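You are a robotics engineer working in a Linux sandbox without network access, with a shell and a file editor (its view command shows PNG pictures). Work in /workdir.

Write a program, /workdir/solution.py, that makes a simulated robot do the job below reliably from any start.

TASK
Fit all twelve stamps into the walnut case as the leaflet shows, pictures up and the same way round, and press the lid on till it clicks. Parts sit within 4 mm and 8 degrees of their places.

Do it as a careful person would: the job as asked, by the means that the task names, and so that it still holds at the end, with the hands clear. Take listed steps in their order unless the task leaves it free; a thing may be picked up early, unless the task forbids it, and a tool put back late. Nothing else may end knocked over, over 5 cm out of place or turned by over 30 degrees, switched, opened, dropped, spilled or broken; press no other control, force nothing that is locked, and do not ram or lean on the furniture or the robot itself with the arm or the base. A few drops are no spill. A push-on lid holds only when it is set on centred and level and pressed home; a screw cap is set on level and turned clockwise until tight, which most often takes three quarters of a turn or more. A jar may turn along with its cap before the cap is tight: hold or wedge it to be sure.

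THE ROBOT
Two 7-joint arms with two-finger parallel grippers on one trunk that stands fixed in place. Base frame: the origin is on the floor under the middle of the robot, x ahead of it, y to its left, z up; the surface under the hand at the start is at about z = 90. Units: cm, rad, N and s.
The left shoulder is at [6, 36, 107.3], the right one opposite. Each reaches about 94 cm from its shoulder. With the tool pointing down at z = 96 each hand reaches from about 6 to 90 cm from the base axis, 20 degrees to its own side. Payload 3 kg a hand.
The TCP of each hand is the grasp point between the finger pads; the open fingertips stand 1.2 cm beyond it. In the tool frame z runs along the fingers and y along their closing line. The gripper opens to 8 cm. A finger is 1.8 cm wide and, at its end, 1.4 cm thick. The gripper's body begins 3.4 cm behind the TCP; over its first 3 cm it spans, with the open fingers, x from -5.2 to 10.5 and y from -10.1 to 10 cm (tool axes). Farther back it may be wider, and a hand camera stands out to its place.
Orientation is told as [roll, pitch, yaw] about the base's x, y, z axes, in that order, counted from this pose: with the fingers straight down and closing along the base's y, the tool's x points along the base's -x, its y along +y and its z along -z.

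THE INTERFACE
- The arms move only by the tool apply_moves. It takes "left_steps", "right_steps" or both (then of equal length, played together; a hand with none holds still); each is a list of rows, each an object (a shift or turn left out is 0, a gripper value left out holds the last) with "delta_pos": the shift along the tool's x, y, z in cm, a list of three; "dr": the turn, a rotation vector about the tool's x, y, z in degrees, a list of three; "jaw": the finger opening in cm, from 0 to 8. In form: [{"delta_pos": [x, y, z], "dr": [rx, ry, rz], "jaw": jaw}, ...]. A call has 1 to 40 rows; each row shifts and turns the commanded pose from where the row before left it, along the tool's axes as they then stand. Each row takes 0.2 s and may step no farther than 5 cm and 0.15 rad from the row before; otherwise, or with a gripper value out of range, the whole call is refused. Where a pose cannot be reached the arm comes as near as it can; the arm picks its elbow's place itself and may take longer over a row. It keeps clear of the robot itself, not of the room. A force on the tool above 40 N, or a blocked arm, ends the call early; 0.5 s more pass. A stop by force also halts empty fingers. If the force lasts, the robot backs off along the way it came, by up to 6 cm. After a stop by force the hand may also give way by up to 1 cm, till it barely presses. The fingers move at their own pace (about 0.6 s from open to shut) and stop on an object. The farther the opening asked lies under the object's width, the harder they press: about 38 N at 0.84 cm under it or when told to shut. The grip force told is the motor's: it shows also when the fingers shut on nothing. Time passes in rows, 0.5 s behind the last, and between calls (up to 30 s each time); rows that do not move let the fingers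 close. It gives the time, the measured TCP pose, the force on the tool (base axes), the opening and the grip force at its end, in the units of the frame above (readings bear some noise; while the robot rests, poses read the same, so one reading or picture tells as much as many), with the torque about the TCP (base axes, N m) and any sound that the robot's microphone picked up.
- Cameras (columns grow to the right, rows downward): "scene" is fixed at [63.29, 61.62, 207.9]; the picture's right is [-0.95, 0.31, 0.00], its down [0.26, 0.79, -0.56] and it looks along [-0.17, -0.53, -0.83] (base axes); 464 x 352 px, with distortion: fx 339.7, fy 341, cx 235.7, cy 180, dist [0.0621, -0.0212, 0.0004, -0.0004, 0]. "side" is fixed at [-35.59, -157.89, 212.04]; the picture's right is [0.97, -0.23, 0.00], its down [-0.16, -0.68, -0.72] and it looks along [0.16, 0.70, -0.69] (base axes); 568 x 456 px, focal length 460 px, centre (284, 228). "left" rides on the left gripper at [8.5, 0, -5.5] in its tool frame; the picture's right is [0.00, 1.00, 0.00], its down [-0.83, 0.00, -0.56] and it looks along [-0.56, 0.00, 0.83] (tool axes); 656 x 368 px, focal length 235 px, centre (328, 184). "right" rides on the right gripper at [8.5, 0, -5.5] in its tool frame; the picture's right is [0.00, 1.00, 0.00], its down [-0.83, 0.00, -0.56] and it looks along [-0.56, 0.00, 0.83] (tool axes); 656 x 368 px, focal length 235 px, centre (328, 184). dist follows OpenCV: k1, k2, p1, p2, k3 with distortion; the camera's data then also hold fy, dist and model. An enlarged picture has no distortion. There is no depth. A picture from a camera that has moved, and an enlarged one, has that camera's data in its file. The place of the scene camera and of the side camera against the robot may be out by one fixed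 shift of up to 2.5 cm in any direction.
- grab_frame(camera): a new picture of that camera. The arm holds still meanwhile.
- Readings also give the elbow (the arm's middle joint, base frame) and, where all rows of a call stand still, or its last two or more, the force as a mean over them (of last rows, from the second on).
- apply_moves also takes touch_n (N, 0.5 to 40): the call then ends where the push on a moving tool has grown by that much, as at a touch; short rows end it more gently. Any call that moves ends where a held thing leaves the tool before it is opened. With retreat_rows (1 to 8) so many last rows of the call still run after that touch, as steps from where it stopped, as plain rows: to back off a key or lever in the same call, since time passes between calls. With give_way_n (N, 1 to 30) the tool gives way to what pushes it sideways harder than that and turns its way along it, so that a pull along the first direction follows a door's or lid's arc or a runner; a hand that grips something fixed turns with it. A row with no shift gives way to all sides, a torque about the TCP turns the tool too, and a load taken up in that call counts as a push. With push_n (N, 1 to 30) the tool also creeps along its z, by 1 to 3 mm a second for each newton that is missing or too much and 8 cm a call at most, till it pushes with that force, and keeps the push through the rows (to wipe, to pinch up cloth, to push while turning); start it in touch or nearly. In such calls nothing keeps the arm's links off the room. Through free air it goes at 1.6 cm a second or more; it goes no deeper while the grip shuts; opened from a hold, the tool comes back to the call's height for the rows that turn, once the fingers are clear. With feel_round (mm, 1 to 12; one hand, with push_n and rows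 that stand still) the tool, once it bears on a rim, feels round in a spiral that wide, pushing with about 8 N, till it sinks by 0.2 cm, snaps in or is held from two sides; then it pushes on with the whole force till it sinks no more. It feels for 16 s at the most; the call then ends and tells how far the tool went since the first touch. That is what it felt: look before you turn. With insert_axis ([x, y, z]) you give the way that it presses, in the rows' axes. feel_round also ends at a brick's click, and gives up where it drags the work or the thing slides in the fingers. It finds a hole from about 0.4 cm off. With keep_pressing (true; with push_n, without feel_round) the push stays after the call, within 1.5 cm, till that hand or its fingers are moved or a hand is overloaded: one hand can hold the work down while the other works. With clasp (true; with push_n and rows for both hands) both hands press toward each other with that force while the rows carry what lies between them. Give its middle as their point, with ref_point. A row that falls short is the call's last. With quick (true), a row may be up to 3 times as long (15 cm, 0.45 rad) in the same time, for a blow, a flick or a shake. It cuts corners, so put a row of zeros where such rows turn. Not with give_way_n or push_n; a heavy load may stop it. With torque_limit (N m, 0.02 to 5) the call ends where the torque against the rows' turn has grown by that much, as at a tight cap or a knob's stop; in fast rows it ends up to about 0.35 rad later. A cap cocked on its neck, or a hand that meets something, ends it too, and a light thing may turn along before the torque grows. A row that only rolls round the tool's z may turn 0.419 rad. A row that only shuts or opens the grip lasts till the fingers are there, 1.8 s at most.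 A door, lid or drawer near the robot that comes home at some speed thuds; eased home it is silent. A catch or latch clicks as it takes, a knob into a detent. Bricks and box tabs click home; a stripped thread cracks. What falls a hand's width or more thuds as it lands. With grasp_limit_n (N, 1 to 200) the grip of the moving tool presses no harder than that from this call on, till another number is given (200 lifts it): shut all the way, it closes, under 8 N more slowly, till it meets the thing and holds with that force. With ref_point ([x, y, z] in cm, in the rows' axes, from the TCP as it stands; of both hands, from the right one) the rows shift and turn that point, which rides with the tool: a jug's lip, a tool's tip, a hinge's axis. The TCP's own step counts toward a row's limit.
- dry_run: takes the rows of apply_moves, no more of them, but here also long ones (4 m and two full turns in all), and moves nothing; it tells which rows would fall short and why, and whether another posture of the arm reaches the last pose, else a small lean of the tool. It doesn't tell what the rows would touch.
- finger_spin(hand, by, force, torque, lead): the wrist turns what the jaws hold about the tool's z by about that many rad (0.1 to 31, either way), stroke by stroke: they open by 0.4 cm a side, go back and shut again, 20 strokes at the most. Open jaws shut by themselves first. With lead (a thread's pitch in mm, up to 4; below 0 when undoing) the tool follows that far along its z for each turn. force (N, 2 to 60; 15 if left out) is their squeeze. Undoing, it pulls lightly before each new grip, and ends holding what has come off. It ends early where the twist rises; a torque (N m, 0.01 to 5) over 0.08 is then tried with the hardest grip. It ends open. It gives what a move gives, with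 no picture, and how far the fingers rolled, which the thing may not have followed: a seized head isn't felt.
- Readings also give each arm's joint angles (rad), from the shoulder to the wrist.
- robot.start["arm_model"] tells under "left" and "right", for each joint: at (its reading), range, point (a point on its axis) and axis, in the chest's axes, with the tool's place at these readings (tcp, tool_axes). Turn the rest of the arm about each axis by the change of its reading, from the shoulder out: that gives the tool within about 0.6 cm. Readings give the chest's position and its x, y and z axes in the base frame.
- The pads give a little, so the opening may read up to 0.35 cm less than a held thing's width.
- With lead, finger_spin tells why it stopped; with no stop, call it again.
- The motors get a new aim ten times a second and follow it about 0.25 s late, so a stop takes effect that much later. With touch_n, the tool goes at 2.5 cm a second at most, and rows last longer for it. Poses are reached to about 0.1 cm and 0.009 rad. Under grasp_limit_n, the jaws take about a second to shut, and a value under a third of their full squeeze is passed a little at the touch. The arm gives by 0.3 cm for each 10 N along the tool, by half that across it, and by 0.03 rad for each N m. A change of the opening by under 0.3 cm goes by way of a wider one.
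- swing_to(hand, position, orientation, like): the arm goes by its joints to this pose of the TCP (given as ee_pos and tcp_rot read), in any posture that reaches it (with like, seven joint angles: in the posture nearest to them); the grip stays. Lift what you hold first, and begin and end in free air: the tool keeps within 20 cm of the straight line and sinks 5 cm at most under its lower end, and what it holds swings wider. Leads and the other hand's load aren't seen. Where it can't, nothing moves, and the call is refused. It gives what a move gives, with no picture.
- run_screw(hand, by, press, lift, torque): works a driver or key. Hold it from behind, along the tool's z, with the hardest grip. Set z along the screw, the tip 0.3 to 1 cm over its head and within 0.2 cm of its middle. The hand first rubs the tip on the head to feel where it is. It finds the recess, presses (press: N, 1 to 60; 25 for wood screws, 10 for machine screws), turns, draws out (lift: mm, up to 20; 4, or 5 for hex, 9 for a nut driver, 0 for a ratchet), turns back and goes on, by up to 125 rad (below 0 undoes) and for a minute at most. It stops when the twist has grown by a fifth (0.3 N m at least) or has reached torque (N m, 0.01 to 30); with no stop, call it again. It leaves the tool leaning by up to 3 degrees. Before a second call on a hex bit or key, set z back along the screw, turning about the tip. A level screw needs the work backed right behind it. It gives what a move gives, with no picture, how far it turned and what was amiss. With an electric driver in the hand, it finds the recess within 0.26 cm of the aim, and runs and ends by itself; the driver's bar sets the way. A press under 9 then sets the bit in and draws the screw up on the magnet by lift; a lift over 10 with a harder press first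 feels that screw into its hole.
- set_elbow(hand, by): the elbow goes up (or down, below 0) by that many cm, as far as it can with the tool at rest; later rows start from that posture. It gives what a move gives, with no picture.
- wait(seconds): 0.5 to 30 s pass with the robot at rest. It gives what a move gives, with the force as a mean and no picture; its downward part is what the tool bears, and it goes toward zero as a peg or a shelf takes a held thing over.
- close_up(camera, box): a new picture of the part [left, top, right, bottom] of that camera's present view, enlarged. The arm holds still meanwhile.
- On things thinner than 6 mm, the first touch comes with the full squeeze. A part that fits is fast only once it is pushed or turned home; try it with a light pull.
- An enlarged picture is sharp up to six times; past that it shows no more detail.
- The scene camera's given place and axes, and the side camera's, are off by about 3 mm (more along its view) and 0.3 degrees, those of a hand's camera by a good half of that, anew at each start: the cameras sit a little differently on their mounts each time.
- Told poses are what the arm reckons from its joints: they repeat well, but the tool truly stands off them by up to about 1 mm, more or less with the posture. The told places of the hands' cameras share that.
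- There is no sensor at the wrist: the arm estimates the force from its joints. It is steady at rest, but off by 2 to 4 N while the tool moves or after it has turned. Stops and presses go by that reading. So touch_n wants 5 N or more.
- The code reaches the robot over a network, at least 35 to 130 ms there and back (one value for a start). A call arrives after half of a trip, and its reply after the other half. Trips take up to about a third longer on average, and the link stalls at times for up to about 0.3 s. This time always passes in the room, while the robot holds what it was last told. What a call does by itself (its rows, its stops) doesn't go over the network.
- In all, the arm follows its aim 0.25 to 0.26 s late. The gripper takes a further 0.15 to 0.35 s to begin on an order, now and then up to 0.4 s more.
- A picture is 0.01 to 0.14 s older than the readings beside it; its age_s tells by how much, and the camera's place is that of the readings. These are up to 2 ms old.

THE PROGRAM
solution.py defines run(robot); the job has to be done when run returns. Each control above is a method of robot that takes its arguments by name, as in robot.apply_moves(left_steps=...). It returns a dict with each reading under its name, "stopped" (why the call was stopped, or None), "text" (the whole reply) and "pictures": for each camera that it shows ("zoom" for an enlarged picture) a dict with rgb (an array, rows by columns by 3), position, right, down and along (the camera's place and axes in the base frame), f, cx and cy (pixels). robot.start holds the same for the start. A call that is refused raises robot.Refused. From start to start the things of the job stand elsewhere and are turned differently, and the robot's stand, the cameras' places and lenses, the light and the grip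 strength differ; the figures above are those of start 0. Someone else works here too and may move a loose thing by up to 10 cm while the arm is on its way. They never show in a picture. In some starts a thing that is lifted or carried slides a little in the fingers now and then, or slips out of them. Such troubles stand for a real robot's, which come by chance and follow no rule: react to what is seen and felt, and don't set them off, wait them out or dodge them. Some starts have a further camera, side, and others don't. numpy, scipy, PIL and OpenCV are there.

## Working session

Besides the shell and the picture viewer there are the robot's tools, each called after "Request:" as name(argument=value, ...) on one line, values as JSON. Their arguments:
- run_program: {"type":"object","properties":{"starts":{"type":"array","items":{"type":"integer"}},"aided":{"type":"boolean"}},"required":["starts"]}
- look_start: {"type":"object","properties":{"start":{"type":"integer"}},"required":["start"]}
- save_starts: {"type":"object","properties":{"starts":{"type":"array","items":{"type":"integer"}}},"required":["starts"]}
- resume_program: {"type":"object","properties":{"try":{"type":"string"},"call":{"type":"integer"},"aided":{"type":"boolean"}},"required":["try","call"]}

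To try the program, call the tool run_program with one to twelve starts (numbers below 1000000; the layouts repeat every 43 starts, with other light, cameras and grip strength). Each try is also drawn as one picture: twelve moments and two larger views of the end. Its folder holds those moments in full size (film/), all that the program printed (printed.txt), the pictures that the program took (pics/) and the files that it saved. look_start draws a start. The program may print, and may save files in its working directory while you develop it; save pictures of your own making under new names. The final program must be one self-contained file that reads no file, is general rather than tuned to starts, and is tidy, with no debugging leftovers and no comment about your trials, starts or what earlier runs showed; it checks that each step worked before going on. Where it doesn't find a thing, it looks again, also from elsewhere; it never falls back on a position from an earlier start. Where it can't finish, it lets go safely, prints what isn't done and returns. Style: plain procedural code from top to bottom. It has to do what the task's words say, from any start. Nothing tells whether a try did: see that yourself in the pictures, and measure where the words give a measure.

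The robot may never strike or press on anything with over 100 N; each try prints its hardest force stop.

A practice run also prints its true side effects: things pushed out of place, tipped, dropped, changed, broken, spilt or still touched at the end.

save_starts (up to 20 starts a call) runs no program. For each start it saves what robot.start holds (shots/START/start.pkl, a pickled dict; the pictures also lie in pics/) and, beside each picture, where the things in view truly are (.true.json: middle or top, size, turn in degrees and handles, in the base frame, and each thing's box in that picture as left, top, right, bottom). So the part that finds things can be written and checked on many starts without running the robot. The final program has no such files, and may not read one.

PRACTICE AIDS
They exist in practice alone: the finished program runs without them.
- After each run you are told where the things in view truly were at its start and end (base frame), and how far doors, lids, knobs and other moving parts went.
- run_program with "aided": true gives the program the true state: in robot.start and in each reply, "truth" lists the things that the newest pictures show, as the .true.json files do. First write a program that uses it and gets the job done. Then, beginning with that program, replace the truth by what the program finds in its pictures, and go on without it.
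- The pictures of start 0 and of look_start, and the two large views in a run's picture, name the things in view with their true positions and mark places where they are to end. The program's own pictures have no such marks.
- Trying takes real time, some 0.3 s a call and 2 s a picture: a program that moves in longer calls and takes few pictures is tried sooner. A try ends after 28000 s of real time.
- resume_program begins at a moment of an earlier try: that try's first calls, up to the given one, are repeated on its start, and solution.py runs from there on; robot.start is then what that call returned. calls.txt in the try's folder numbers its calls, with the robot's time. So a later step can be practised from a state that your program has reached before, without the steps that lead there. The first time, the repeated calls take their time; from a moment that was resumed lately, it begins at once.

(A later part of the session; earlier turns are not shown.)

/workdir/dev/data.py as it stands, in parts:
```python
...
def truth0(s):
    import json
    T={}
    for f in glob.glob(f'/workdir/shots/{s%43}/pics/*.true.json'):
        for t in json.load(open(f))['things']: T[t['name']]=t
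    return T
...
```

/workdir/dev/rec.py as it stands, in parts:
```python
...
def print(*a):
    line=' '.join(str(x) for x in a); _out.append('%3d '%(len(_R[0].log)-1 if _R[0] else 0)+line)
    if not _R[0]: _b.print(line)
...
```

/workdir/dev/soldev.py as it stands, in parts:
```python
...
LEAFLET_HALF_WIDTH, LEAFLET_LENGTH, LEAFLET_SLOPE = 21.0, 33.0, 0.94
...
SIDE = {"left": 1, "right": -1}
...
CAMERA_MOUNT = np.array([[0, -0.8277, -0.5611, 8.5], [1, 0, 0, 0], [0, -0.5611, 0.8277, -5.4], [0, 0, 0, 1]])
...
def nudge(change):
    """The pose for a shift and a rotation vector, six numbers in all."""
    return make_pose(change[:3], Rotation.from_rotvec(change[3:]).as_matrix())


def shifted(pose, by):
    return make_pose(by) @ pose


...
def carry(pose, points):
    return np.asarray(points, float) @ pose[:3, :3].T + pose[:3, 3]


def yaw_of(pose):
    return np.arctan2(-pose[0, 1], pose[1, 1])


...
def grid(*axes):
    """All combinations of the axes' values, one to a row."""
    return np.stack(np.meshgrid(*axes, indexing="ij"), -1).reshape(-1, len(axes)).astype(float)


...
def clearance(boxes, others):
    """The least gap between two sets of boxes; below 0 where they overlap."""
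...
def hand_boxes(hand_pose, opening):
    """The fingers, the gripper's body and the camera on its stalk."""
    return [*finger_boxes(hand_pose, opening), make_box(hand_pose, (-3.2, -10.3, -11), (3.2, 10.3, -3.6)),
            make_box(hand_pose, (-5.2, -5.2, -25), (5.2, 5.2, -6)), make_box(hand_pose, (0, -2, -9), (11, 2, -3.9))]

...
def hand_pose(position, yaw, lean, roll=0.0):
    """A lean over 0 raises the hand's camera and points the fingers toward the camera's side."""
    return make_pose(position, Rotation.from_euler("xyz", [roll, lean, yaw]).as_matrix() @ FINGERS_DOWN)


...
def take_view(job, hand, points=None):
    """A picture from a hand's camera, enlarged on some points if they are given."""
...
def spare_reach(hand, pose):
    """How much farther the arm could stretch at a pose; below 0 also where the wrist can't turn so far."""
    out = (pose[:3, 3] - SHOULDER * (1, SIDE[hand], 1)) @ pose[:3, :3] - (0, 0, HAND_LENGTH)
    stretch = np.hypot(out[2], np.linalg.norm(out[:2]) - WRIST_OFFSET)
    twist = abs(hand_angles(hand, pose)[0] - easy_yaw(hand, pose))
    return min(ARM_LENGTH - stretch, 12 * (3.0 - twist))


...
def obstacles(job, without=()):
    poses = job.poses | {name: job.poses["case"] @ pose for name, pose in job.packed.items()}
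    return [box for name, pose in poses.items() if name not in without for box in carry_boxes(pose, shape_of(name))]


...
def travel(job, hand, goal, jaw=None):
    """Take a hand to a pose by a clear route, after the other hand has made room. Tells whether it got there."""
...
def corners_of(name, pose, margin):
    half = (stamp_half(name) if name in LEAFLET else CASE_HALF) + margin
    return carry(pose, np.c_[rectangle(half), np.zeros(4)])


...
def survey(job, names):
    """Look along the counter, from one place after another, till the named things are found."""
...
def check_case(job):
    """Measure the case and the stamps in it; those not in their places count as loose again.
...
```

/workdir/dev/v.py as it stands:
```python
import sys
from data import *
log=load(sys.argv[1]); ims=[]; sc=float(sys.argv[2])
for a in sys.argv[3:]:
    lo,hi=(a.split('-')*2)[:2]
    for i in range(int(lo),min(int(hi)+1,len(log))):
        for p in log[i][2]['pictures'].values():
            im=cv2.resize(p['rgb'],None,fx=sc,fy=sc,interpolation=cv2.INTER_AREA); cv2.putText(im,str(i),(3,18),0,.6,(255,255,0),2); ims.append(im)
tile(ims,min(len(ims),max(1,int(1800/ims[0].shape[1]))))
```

Request:
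run_program(starts=[0,2,11,1,7,29], aided=true)

```text
start 0: the program ran to its end; ended at 388 s after 247 calls; force stops 0; side effects: none; picture: runs/013_start0/film.png
truly, at the start (base frame, cm): walnut stamp case middle [76.0, 2.2, 91.0], turned -91.0 degrees; house stamp middle [61.2, 1.8, 91.3], turned -136.0 degrees; bird stamp middle [64.4, -18.9, 91.3], turned -135.0 degrees; leaf stamp middle [78.4, 18.0, 91.3], turned 146.0 degrees; toadstool stamp middle [69.0, 23.5, 91.3], turned 155.0 degrees; cat stamp middle [62.4, 23.6, 91.3], turned 15.0 degrees; tree stamp middle [81.1, -22.3, 91.3], turned 168.0 degrees; heart stamp middle [84.8, -12.1, 91.3], turned -55.0 degrees; star stamp middle [70.2, -15.0, 91.3], turned -91.0 degrees; flower stamp middle [76.2, -14.3, 91.3], turned -170.0 degrees; cup stamp middle [68.8, 16.0, 91.3], turned -1.0 degrees; apple stamp middle [88.8, 22.9, 91.3], turned 148.0 degrees; cloud stamp middle [74.1, 31.7, 91.3], turned -5.0 degrees; stamp case lid middle [78.0, -45.2, 92.2], turned 176.0 degrees
truly, at the end (base frame, cm): walnut stamp case middle [76.3, 2.1, 91.0], turned -91.0 degrees; house stamp middle [79.4, 7.2, 91.9], turned -91.0 degrees; bird stamp middle [79.3, 2.2, 91.9], turned -91.0 degrees; leaf stamp middle [80.3, -3.0, 91.9], turned -91.0 degrees; toadstool stamp middle [77.3, -1.0, 91.9], turned -91.0 degrees; cat stamp middle [77.3, -3.9, 91.9], turned -91.0 degrees; tree stamp middle [74.4, 9.2, 91.9], turned -91.0 degrees; heart stamp middle [76.5, 6.3, 91.9], turned -91.0 degrees; star stamp middle [76.4, 2.2, 91.9], turned -91.0 degrees; flower stamp middle [73.4, 6.3, 91.9], turned -91.0 degrees; cup stamp middle [73.3, 1.4, 91.9], turned -91.0 degrees; apple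 stamp middle [74.4, -3.9, 91.9], turned -91.0 degrees; cloud stamp middle [72.2, -3.7, 91.9], turned -90.0 degrees; stamp case lid middle [76.3, 2.1, 93.6], turned -91.0 degrees; pen barrel middle [75.0, -62.0, 95.5], turned -90.0 degrees; pen parts block middle [75.0, -68.0, 92.2], turned -90.0 degrees
real 377 cpu 26 packed 12 247 All twelve stamps are in their places and the lid has clicked.

start 2: the program ran to its end; ended at 416 s after 245 calls; force stops 0; side effects: none; picture: runs/013_start2/film.png
truly, at the start (base frame, cm): walnut stamp case middle [74.1, -2.7, 91.0], turned -92.0 degrees; house stamp middle [59.6, -12.1, 91.3], turned 91.0 degrees; bird stamp middle [63.8, 7.9, 91.3], turned 175.0 degrees; leaf stamp middle [83.5, 23.3, 91.3], turned 67.0 degrees; toadstool stamp middle [64.1, -3.9, 91.3], turned -31.0 degrees; cat stamp middle [63.1, 19.8, 91.3], turned -124.0 degrees; tree stamp middle [60.1, -20.5, 91.3], turned -2.0 degrees; heart stamp middle [69.7, -15.4, 91.3], turned -136.0 degrees; star stamp middle [69.6, -23.9, 91.3], turned 129.0 degrees; flower stamp middle [76.1, -24.3, 91.3], turned 21.0 degrees; cup stamp middle [71.1, 13.9, 91.3], turned 32.0 degrees; apple stamp middle [76.7, 20.7, 91.3], turned 149.0 degrees; cloud stamp middle [70.1, 24.1, 91.3], turned 157.0 degrees; stamp case lid middle [68.2, -42.0, 92.2], turned -58.0 degrees
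truly, at the end (base frame, cm): walnut stamp case middle [74.3, -2.5, 91.0], turned -92.0 degrees; house stamp middle [77.5, 2.4, 91.9], turned -93.0 degrees; bird stamp middle [77.3, -2.6, 91.9], turned -93.0 degrees; leaf stamp middle [78.1, -7.7, 91.9], turned -92.0 degrees; toadstool stamp middle [75.2, -5.7, 91.9], turned -92.0 degrees; cat stamp middle [75.1, -8.6, 91.9], turned -92.0 degrees; tree stamp middle [72.6, 4.6, 91.9], turned -92.0 degrees; heart stamp middle [74.6, 1.6, 91.9], turned -92.0 degrees; star stamp middle [74.4, -2.5, 91.9], turned -93.0 degrees; flower stamp middle [71.5, 1.8, 91.9], turned -92.0 degrees; cup stamp middle [71.3, -3.2, 91.9], turned -93.0 degrees; apple stamp middle [72.1, -8.5, 91.9], turned -92.0 degrees; cloud stamp middle [70.1, -8.2, 91.9], turned -93.0 degrees; stamp case lid middle [74.3, -2.5, 93.6], turned -92.0 degrees; pen barrel middle [75.0, -67.0, 95.5], turned -90.0 degrees; pen parts block middle [75.0, -73.0, 92.2], turned -90.0 degrees
truly, parts that move: left stock cupboard door turns from 0 (shut) to 108 (open) degrees: 0 at the start, 0 to 0 on the way, 0 at the end
real 403 cpu 29 packed 12 245 All twelve stamps are in their places and the lid has clicked.

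start 11: the program ran to its end; ended at 405 s after 242 calls; force stops 0; side effects: none; picture: runs/013_start11/film.png
truly, at the start (base frame, cm): walnut stamp case middle [75.7, 5.6, 91.0], turned -176.0 degrees; house stamp middle [77.0, -18.0, 91.3], turned 10.0 degrees; bird stamp middle [79.3, -34.2, 91.3], turned -39.0 degrees; leaf stamp middle [73.7, 16.1, 91.3], turned -30.0 degrees; toadstool stamp middle [62.2, 18.0, 91.3], turned -53.0 degrees; cat stamp middle [60.7, 4.4, 91.3], turned 54.0 degrees; tree stamp middle [64.8, -24.0, 91.3], turned 139.0 degrees; heart stamp middle [74.3, -7.0, 91.3], turned 21.0 degrees; star stamp middle [84.8, -8.8, 91.3], turned 179.0 degrees; flower stamp middle [59.6, -4.3, 91.3], turned -24.0 degrees; cup stamp middle [85.0, 17.2, 91.3], turned 150.0 degrees; apple stamp middle [74.7, 29.5, 91.3], turned 44.0 degrees; cloud stamp middle [66.8, -15.0, 91.3], turned 169.0 degrees; stamp case lid middle [64.7, -40.8, 92.2], turned 85.0 degrees
truly, at the end (base frame, cm): walnut stamp case middle [75.8, 5.7, 91.0], turned -176.0 degrees; house stamp middle [81.1, 3.1, 91.9], turned -176.0 degrees; bird stamp middle [76.1, 2.7, 91.9], turned -175.0 degrees; leaf stamp middle [71.1, 1.3, 91.9], turned -176.0 degrees; toadstool stamp middle [72.8, 4.4, 91.9], turned -176.0 degrees; cat stamp middle [69.8, 4.1, 91.9], turned -176.0 degrees; tree stamp middle [82.7, 8.3, 91.9], turned -176.0 degrees; heart stamp middle [79.9, 6.0, 91.9], turned -175.0 degrees; star stamp middle [75.8, 5.6, 91.9], turned -175.0 degrees; flower stamp middle [79.7, 9.0, 91.9], turned -176.0 degrees; cup stamp middle [74.7, 8.5, 91.9], turned -175.0 degrees; apple stamp middle [69.6, 7.2, 91.9], turned -176.0 degrees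; cloud stamp middle [69.5, 9.2, 91.9], turned -176.0 degrees; stamp case lid middle [75.8, 5.7, 93.6], turned -176.0 degrees; pen barrel middle [75.0, -62.0, 95.5], turned -90.0 degrees; pen parts block middle [75.0, -68.0, 92.2], turned -90.0 degrees
real 396 cpu 27 packed 12 242 All twelve stamps are in their places and the lid has clicked.

start 1: the program ran to its end; ended at 512 s after 304 calls; force stops 0; side effects: none; picture: runs/013_start1/film.png
truly, at the start (base frame, cm): walnut stamp case middle [76.0, 8.7, 91.0], turned -77.0 degrees; house stamp middle [80.8, -8.7, 91.3], turned 71.0 degrees; bird stamp middle [64.4, 16.3, 91.3], turned 15.0 degrees; leaf stamp middle [72.2, 35.6, 91.3], turned 119.0 degrees; toadstool stamp middle [74.2, 42.5, 91.3], turned 125.0 degrees; cat stamp middle [70.0, 26.3, 91.3], turned 35.0 degrees; tree stamp middle [63.1, -29.0, 91.3], turned -164.0 degrees; heart stamp middle [73.6, -5.4, 91.3], turned -103.0 degrees; star stamp middle [95.7, -18.9, 91.3], turned -161.0 degrees; flower stamp middle [66.9, -15.2, 91.3], turned -17.0 degrees; cup stamp middle [84.0, 40.1, 91.3], turned 49.0 degrees; apple stamp middle [58.4, 15.5, 91.3], turned 119.0 degrees; cloud stamp middle [61.4, 22.5, 91.3], turned 37.0 degrees; stamp case lid middle [82.5, -36.6, 92.2], turned -63.0 degrees; pen barrel middle [75.0, -52.0, 95.5], turned -90.0 degrees; trim ring middle [75.0, -58.0, 94.0], turned -90.0 degrees
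truly, at the end (base frame, cm): walnut stamp case middle [76.3, 8.8, 91.0], turned -77.0 degrees; house stamp middle [78.2, 14.3, 91.9], turned -77.0 degrees; bird stamp middle [79.3, 9.5, 91.9], turned -77.0 degrees; leaf stamp middle [81.4, 4.7, 91.9], turned -78.0 degrees; toadstool stamp middle [78.1, 5.9, 91.9], turned -78.0 degrees; cat stamp middle [78.7, 3.1, 91.9], turned -78.0 degrees; tree stamp middle [72.9, 15.2, 91.9], turned -78.0 degrees; heart stamp middle [75.6, 12.8, 91.9], turned -77.0 degrees; star stamp middle [76.4, 8.9, 91.9], turned -78.0 degrees; flower stamp middle [72.7, 12.2, 91.9], turned -77.0 degrees; cup stamp middle [73.6, 7.2, 91.9], turned -76.0 degrees; apple stamp middle [75.9, 2.5, 91.9], turned -77.0 degrees; cloud stamp middle [73.8, 2.1, 91.9], turned -78.0 degrees; stamp case lid middle [76.3, 8.8, 93.6], turned -77.0 degrees; pen barrel middle [75.0, -52.0, 95.5], turned -90.0 degrees; pen parts block middle [75.0, -58.0, 92.2], turned -90.0 degrees
truly, parts that move: right stock cupboard door turns from 0 (shut) to 108 (open) degrees: 0 at the start, 0 to 0 on the way, 0 at the end
real 454 cpu 35 packed 12 304 All twelve stamps are in their places and the lid has clicked.

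start 7: the program ran to its end; ended at 411 s after 267 calls; force stops 0; side effects: none; picture: runs/013_start7/film.png
truly, at the start (base frame, cm): walnut stamp case middle [79.9, 11.4, 91.0], turned -91.0 degrees; house stamp middle [64.3, -18.8, 91.3], turned 127.0 degrees; bird stamp middle [60.4, -1.6, 91.3], turned -13.0 degrees; leaf stamp middle [60.4, 36.7, 91.3], turned -103.0 degrees; toadstool stamp middle [80.4, 27.1, 91.3], turned -143.0 degrees; cat stamp middle [68.1, 30.5, 91.3], turned 178.0 degrees; tree stamp middle [69.5, -9.0, 91.3], turned 33.0 degrees; heart stamp middle [62.2, 4.7, 91.3], turned -73.0 degrees; star stamp middle [74.7, -19.3, 91.3], turned -109.0 degrees; flower stamp middle [74.1, 24.0, 91.3], turned -88.0 degrees; cup stamp middle [79.2, -7.1, 91.3], turned 83.0 degrees; apple stamp middle [67.6, 11.8, 91.3], turned -141.0 degrees; cloud stamp middle [89.4, 41.6, 91.3], turned 174.0 degrees; stamp case lid middle [94.3, -28.0, 92.2], turned -172.0 degrees
truly, at the end (base frame, cm): walnut stamp case middle [80.0, 11.4, 91.0], turned -91.0 degrees; house stamp middle [83.2, 16.4, 91.9], turned -91.0 degrees; bird stamp middle [83.1, 11.5, 91.9], turned -91.0 degrees; leaf stamp middle [84.0, 6.3, 91.9], turned -91.0 degrees; toadstool stamp middle [81.1, 8.3, 91.9], turned -91.0 degrees; cat stamp middle [81.1, 5.3, 91.9], turned -91.0 degrees; tree stamp middle [78.2, 18.5, 91.9], turned -91.0 degrees; heart stamp middle [80.3, 15.5, 91.9], turned -92.0 degrees; star stamp middle [80.2, 11.4, 91.9], turned -91.0 degrees; flower stamp middle [77.2, 15.6, 91.9], turned -91.0 degrees; cup stamp middle [77.0, 10.7, 91.9], turned -91.0 degrees; apple stamp middle [78.1, 5.4, 91.9], turned -91.0 degrees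; cloud stamp middle [76.0, 5.7, 91.9], turned -91.0 degrees; stamp case lid middle [80.0, 11.4, 93.6], turned -91.0 degrees; pen barrel middle [75.0, -52.0, 95.5], turned -90.0 degrees; ink refill middle [75.0, -64.0, 96.7], turned -90.0 degrees
real 394 cpu 31 packed 12 267 All twelve stamps are in their places and the lid has clicked.

start 29: the program ran to its end; ended at 453 s after 263 calls; force stops 0; side effects: none; picture: runs/013_start29/film.png
truly, at the start (base frame, cm): walnut stamp case middle [75.5, 3.5, 91.0], turned -90.0 degrees; house stamp middle [70.5, -14.8, 91.3], turned 104.0 degrees; bird stamp middle [64.0, 1.6, 91.3], turned 150.0 degrees; leaf stamp middle [83.1, 27.3, 91.3], turned 54.0 degrees; toadstool stamp middle [63.7, 22.8, 91.3], turned 144.0 degrees; cat stamp middle [70.3, 26.4, 91.3], turned -162.0 degrees; tree stamp middle [79.7, -19.1, 91.3], turned -38.0 degrees; heart stamp middle [62.1, -6.4, 91.3], turned 77.0 degrees; star stamp middle [68.8, -8.1, 91.3], turned 4.0 degrees; flower stamp middle [59.9, -16.0, 91.3], turned -179.0 degrees; cup stamp middle [95.7, 34.2, 91.3], turned 155.0 degrees; apple stamp middle [71.7, 18.1, 91.3], turned 153.0 degrees; cloud stamp middle [59.8, 16.1, 91.3], turned 115.0 degrees; stamp case lid middle [69.4, -40.2, 92.2], turned -94.0 degrees; pen barrel middle [75.0, -57.0, 95.5], turned -90.0 degrees
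truly, at the end (base frame, cm): walnut stamp case middle [75.8, 3.2, 91.0], turned -90.0 degrees; house stamp middle [78.9, 8.3, 91.9], turned -90.0 degrees; bird stamp middle [78.9, 3.3, 91.9], turned -90.0 degrees; leaf stamp middle [79.9, -1.8, 91.9], turned -90.0 degrees; toadstool stamp middle [77.0, 0.1, 91.9], turned -90.0 degrees; cat stamp middle [77.0, -2.8, 91.9], turned -90.0 degrees; tree stamp middle [73.7, 10.3, 91.9], turned -90.0 degrees; heart stamp middle [75.9, 7.4, 91.9], turned -90.0 degrees; star stamp middle [75.9, 3.2, 91.9], turned -90.0 degrees; flower stamp middle [73.0, 7.4, 91.9], turned -90.0 degrees; cup stamp middle [72.9, 2.5, 91.9], turned -90.0 degrees; apple stamp middle [74.0, -2.8, 91.9], turned -90.0 degrees; cloud stamp middle [71.9, -2.7, 91.9], turned -89.0 degrees; stamp case lid middle [75.8, 3.2, 93.6], turned -90.0 degrees; pen barrel middle [75.0, -57.0, 95.5], turned -90.0 degrees; pen parts block middle [75.0, -63.0, 92.2], turned -90.0 degrees
truly, parts that move: right stock cupboard door turns from 0 (shut) to 108 (open) degrees: 0 at the start, 0 to 0 on the way, 0 at the end
real 439 cpu 30 packed 12 263 All twelve stamps are in their places and the lid has clicked.
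```

```bash
cd /workdir/dev; git init -q . 2>/dev/null; git add src rec.py *.sh; git commit -qm "full pipeline run 013" 2>&1 | tail -1; mkdir -p keep; cp -r src keep/src013; for s in 0 2 11 1 7 29; do echo == $s; ./d 013_start$s | grep "STOP\|SOUND\|UNW\|REF\|NOT\|ASIDE\|MISS\|walls\|lid on" | cut -c1-150; done; cat > /tmp/b.py <<'E'
from data import *
print([truth0(s)['walnut stamp case']['yaw'] for s in range(31)])
print(truth0(0)['walnut stamp case'])
E
./p /tmp/b.py
```

```text
bash: line 78: git: command not found
== 0
113 ASIDE
198 walls [0 .]
203 STOP stopped in row 10 (left hand): the held thing left the tool; the commanded pose is now the measured one
203 MISS [.82 -15.85 -.27 13.6 .4 -36.7] ['stopped in row 10 (left hand): the held thing left the tool; the commanded pose is now the measured one']
205 MISS [.16 -.15 .05 .1 .1 -.2] []
225 MISS [.2 .15 -.06 0 -.3 .1] []
230 MISS [-.15 -.04 -.17 .2 .3 -.2] []
242 STOP stopped in row 13 (right hand): the force on the tool changed by as much as was asked; the commanded pose now lies on the row's line, as far 
242 MISS [.28 .03 -.63 .1 -.3 0] ["stopped in row 13 (right hand): the force on the tool changed by as much as was asked; the commanded pose now lies 
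243 lid on [-.03 0 .21 .2 0 .1] False
244 SOUND ['heard: snap']
== 2
 44 ASIDE
150 walls [0 .]
165 MISS [-.17 -.08 .19 .2 -.3 -.2] []
221 MISS [-.01 -.2 -.1 .2 -.1 0] []
240 STOP stopped in row 13 (right hand): the force on the tool changed by as much as was asked; the commanded pose now lies on the row's line, as far 
240 MISS [-.04 -.05 -.79 -.2 0 0] ["stopped in row 13 (right hand): the force on the tool changed by as much as was asked; the commanded pose now lies
241 lid on [0 .02 .2 0 .2 0] False
242 SOUND ['heard: snap']
== 11
 85 walls [0 .]
111 MISS [-.14 .16 .16 .1 -.3 -.2] []
132 walls [0 .]
132 ASIDE
157 walls [.01 0]
175 walls [0 .]
189 MISS [0 -.22 -.03 .2 .1 .1] []
193 MISS [-.03 .07 -.22 0 .2 0] []
207 walls [0 .]
221 walls [0 .]
237 STOP stopped in row 13 (right hand): the force on the tool changed by as much as was asked; the commanded pose now lies on the row's line, as far 
237 MISS [.26 .12 -.49 0 0 .3] ["stopped in row 13 (right hand): the force on the tool changed by as much as was asked; the commanded pose now lies on
238 lid on [.03 .04 .22 .2 0 0] False
239 SOUND ['heard: snap']
242 MISS [-.03 -.16 -.27 -.2 -.2 .1] []
== 1
 31 ASIDE
 92 walls [0 .]
106 walls [0 .01]
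107 MISS [.03 -.22 .08 -.1 .2 .3] []
121 walls [0 .01]
127 STOP stopped in row 12 (left hand): the held thing left the tool; the commanded pose is now the measured one
127 MISS [3.16 -24.87 .77 48.6 0 -131.1] ['stopped in row 12 (left hand): the held thing left the tool; the commanded pose is now the measured one']
133 MISS [-.03 -.22 .07 .2 -.2 .1] []
134 walls [0 .01]
181 STOP stopped in row 11 (left hand): the held thing left the tool; the commanded pose is now the measured one
181 MISS [3.34 -7.76 .94 6.7 0 -18.] ['stopped in row 11 (left hand): the held thing left the tool; the commanded pose is now the measured one']
183 MISS [.21 -.2 .1 0 0 0] []
193 STOP stopped in row 8 (left hand): the held thing left the tool; the commanded pose is now the measured one
193 MISS [-3.02 7.19 -1.52 6.1 .2 -16.3] ['stopped in row 8 (left hand): the held thing left the tool; the commanded pose is now the measured one']
199 MISS [.04 .19 .1 .2 .1 0] []
240 ASIDE
246 STOP stopped in row 10 (left hand): the held thing left the tool; the commanded pose is now the measured one
246 MISS [-24.39 -12.23 -22.1 27.6 .3 -31.9] ['stopped in row 10 (left hand): the held thing left the tool; the commanded pose is now the measured one
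248 MISS [-.26 -.15 -.01 0 -.2 -.1] []
265 walls [0 .]
286 UNWOUND [1.43, -.36, -1.30, 2.25, -1.05, .45, -2.22]
299 STOP stopped in row 12 (right hand): the force on the tool changed by as much as was asked; the commanded pose now lies on the row's line, as far 
299 MISS [.41 .01 -.52 .2 -.3 -.1] ["stopped in row 12 (right hand): the force on the tool changed by as much as was asked; the commanded pose now lie
300 lid on [-.04 .03 .18 0 .1 .1] False
301 SOUND ['heard: snap']
301 MISS [-.16 -.01 .15 .1 -.1 0] []
304 MISS [-.48 .1 -.39 .2 .1 .2] []
== 7
 32 ASIDE
136 walls [.01 0]
152 walls [0 .]
184 walls [0 .]
185 MISS [.18 .03 -.13 .2 0 -.3] []
193 MISS [.1 .02 .2 -.3 -.2 .1] []
200 walls [0 .]
200 ASIDE
201 MISS [-.07 -.15 .19 -.3 .2 0] []
238 MISS [2.82 1.91 4.25 41.1 -11.4 -80.2] ['left hand out of reach, approached as far as the arm can: row 2 (row 2: the arm is stretched; short by 1.
247 UNWOUND [.70, -.09, -.57, 2.22, -.83, .50, -1.99]
262 STOP stopped in row 13 (right hand): the force on the tool changed by as much as was asked; the commanded pose now lies on the row's line, as far 
262 MISS [.36 .08 -.56 0 .1 0] ["stopped in row 13 (right hand): the force on the tool changed by as much as was asked; the commanded pose now lies on
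263 lid on [0 .01 .2 -.1 .2 0] False
264 SOUND ['heard: snap']
== 29
 84 walls [0 .]
 98 walls [0 .]
 98 ASIDE
112 MISS [.12 -.11 -.17 -.1 -.3 -.3] []
123 walls [0 .]
139 walls [0 .01]
144 MISS [0 .16 .2 .4 0 -.1] []
153 walls [0 .]
171 walls [0 .01]
172 MISS [.35 .17 -.02 -.1 0 .4] []
202 walls [.01 0]
202 ASIDE
226 walls [.01 .01]
242 walls [.01 .01]
258 STOP stopped in row 13 (right hand): the force on the tool changed by as much as was asked; the commanded pose now lies on the row's line, as far 
258 MISS [.22 -.06 -.7 -.2 .2 .2] ["stopped in row 13 (right hand): the force on the tool changed by as much as was asked; the commanded pose now lies
259 lid on [.03 .02 .2 .1 -.1 0] False
260 SOUND ['heard: snap']
263 MISS [.33 -.06 .03 .1 -.2 -.2] []
[-91.0, -77.0, -92.0, -99.0, -81.0, -88.0, -87.0, -91.0, -91.0, -79.0, -85.0, -176.0, 80.0, -9.0, -93.0, -107.0, -89.0, -85.0, 95.0, 67.0, -90.0, -80.0, 97.0, -97.0, -88.0, -90.0, -72.0, -74.0, -90.0, -90.0, 6.0]
{'name': 'walnut stamp case', 'centre': [76.0, 2.2, 91.0], 'size': [17.6, 11.6, 2.0], 'yaw': -91.0, 'tilt': 0, 'foot_top_z': [90.0, 92.0], 'box': [182, 204, 284, 251]}bash: git: command not found
```

View /workdir/runs/013_start1/film.png

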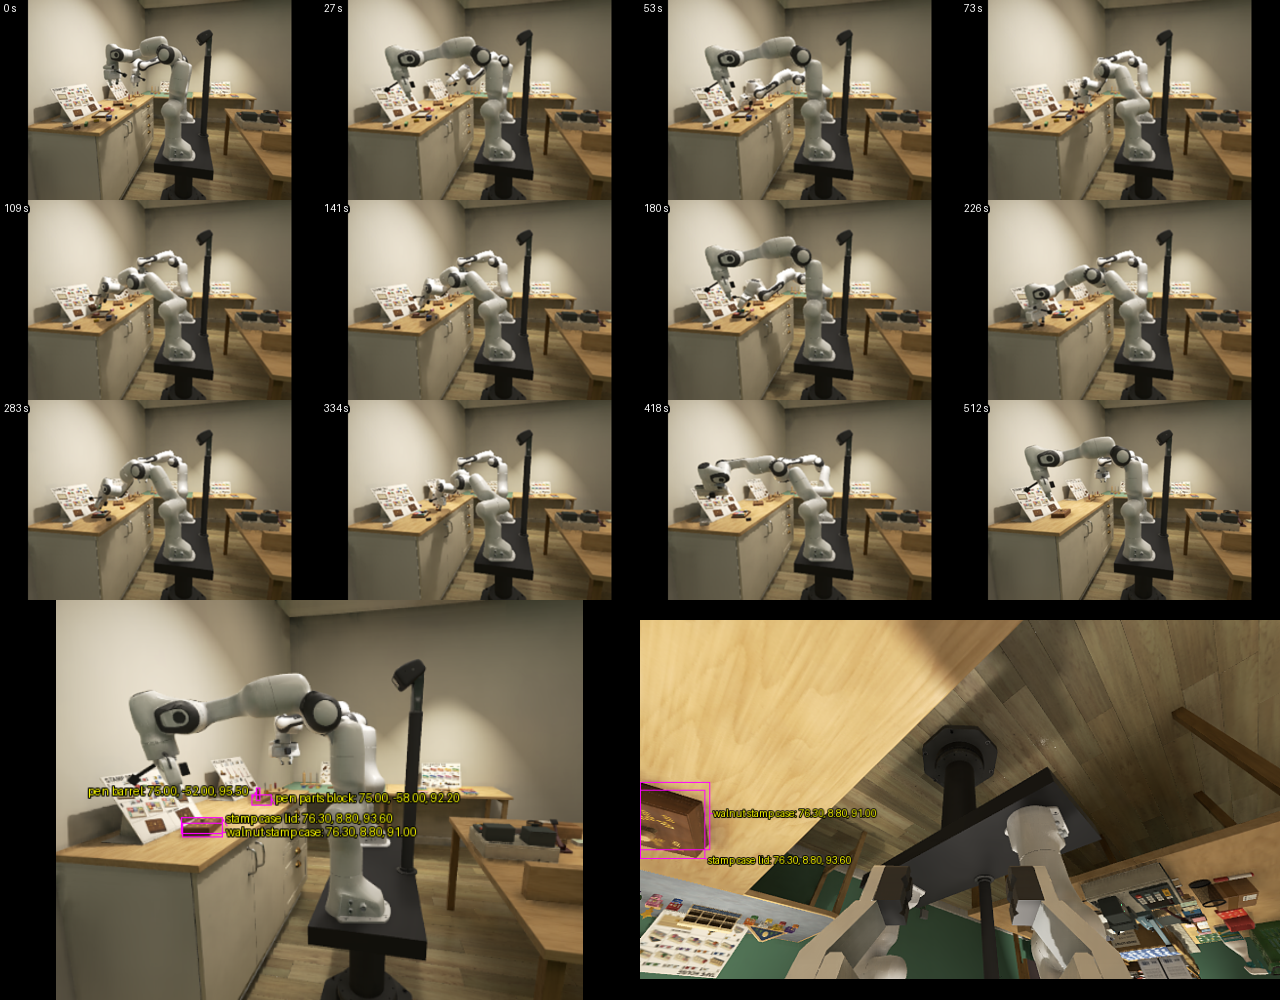

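```bash
cd /workdir/dev; cp ../solution.py /tmp/sol_dev_backup.py; cat soldev.py > ../solution.py; cat >> ../solution.py <<'E'
def do_job(job):
    survey(job,["case"])
    check_case(job)
    L=job.poses["leaflet"]; 
    slope=L@nudge([0,0,0,LEAFLET_SLOPE,0,0])
    pose=hand_pose(0,np.pi,0)
    h=job.at_work
    for yaw in np.arange(4)*np.pi/2+np.pi/4+yaw_of(job.poses["case"]):
        pose=hand_pose(0,yaw,-0.25); pose=shifted(pose,job.poses["case"][:3,3]-carry(pose@CAMERA_MOUNT,(0,-3,21)))
        hs=[x for x in SIDE if spare_reach(x,pose)>0 and clearance(hand_boxes(pose,8),obstacles(job))>1]
        if hs and travel(job,hs[0],pose): take_view(job,hs[0],corners_of("case",job.poses["case"],2))
    pose=hand_pose((L[0,3]-18,L[1,3],122),np.pi,1.3)
    travel(job,"left",pose)
    for x0,x1,y0,y1 in ((-21,0,18,33),(0,21,18,33),(-21,0,2,18),(0,21,2,18)):
        take_view(job,"left",carry(slope,grid([x0,x1],[y0,y1],[0])))
    return "look only"
E
```

```text
(no output)
```

Request:
run_program(starts=[22], aided=true)

```text
start 22: the program ran to its end; ended at 44 s after 18 calls; force stops 0; side effects: none; picture: runs/014_start22/film.png
truly, at the start (base frame, cm): walnut stamp case middle [78.6, -16.3, 91.0], turned 97.0 degrees; house stamp middle [63.2, -26.7, 91.3], turned 2.0 degrees; bird stamp middle [65.6, -8.3, 91.3], turned -179.0 degrees; leaf stamp middle [70.2, 25.9, 91.3], turned -63.0 degrees; toadstool stamp middle [85.1, 19.9, 91.3], turned -166.0 degrees; cat stamp middle [70.2, 10.2, 91.3], turned 24.0 degrees; tree stamp middle [58.9, -35.2, 91.3], turned -21.0 degrees; heart stamp middle [84.5, -35.9, 91.3], turned 68.0 degrees; star stamp middle [59.6, -20.1, 91.3], turned -89.0 degrees; flower stamp middle [59.4, 12.3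, 91.3], turned 26.0 degrees; cup stamp middle [79.2, 6.8, 91.3], turned -163.0 degrees; apple stamp middle [92.2, 17.3, 91.3], turned -48.0 degrees; cloud stamp middle [75.9, -0.4, 91.3], turned 26.0 degrees; stamp case lid middle [71.3, -38.5, 92.2], turned 180.0 degrees
truly, at the end (base frame, cm): walnut stamp case middle [78.6, -16.3, 91.0], turned 97.0 degrees; house stamp middle [63.2, -26.7, 91.3], turned 2.0 degrees; bird stamp middle [65.6, -8.3, 91.3], turned -179.0 degrees; leaf stamp middle [70.2, 25.9, 91.3], turned -63.0 degrees; toadstool stamp middle [85.1, 19.9, 91.3], turned -166.0 degrees; cat stamp middle [70.2, 10.2, 91.3], turned 24.0 degrees; tree stamp middle [58.9, -35.2, 91.3], turned -21.0 degrees; heart stamp middle [84.5, -35.9, 91.3], turned 68.0 degrees; star stamp middle [59.6, -20.1, 91.3], turned -89.0 degrees; flower stamp middle [59.4, 12.3, 91.3], turned 26.0 degrees; cup stamp middle [79.2, 6.8, 91.3], turned -163.0 degrees; apple stamp middle [92.2, 17.3, 91.3], turned -48.0 degrees; cloud stamp middle [75.9, -0.4, 91.3], turned 26.0 degrees; stamp case lid middle [71.3, -38.5, 92.2], turned 180.0 degrees; pen barrel middle [75.0, -67.0, 95.5], turned -90.0 degrees; pen parts block middle [75.0, -73.0, 92.2], turned -90.0 degrees
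real 45 cpu 3 packed 0  18 Not done: look only
```

Request:
look_start(start=22)

```text
t: 0.0
left_ee_pos: [59.12, 19.42, 123.64]
left_tcp_rot: [0.0, 0.0, 0.0]
left_contact_force: [0.0, 0.0, 0.0]
left_moment: [0.0, 0.0, 0.0]
left_grip_width: 8.0
left_grip_force: 0.1
left_joint angles: [0.213, -0.01, 0.089, 1.655, 0.0, 1.496, 0.302]
left_elbow: [13.6, 33.6, 139.0]
right_ee_pos: [53.55, -29.78, 124.5]
right_tcp_rot: [0.0, 0.0, 0.0]
right_contact_force: [0.0, 0.0, 0.0]
right_moment: [0.0, 0.0, 0.0]
right_grip_width: 8.0
right_grip_force: 0.0
right_joint angles: [0.044, -0.248, 0.075, 1.895, 0.017, 1.494, 0.113]
right_elbow: [6.19, -35.4, 140.01]
chest position: [-0.0, -0.01, 107.31]
chest axes: [[1.0, 0.0, 0.0], [0.0, 1.0, 0.0], [0.0, 0.0, 1.0]]
pictures: runs/015_start22/pics/000_scene.png, runs/015_start22/pics/000_right.png, runs/015_start22/pics/000_left.png, runs/015_start22/pics/000_side.png
```

```bash
cd /workdir/dev; python3 v.py 014_start22 0.9 5-18
```

```text
(no output)
```

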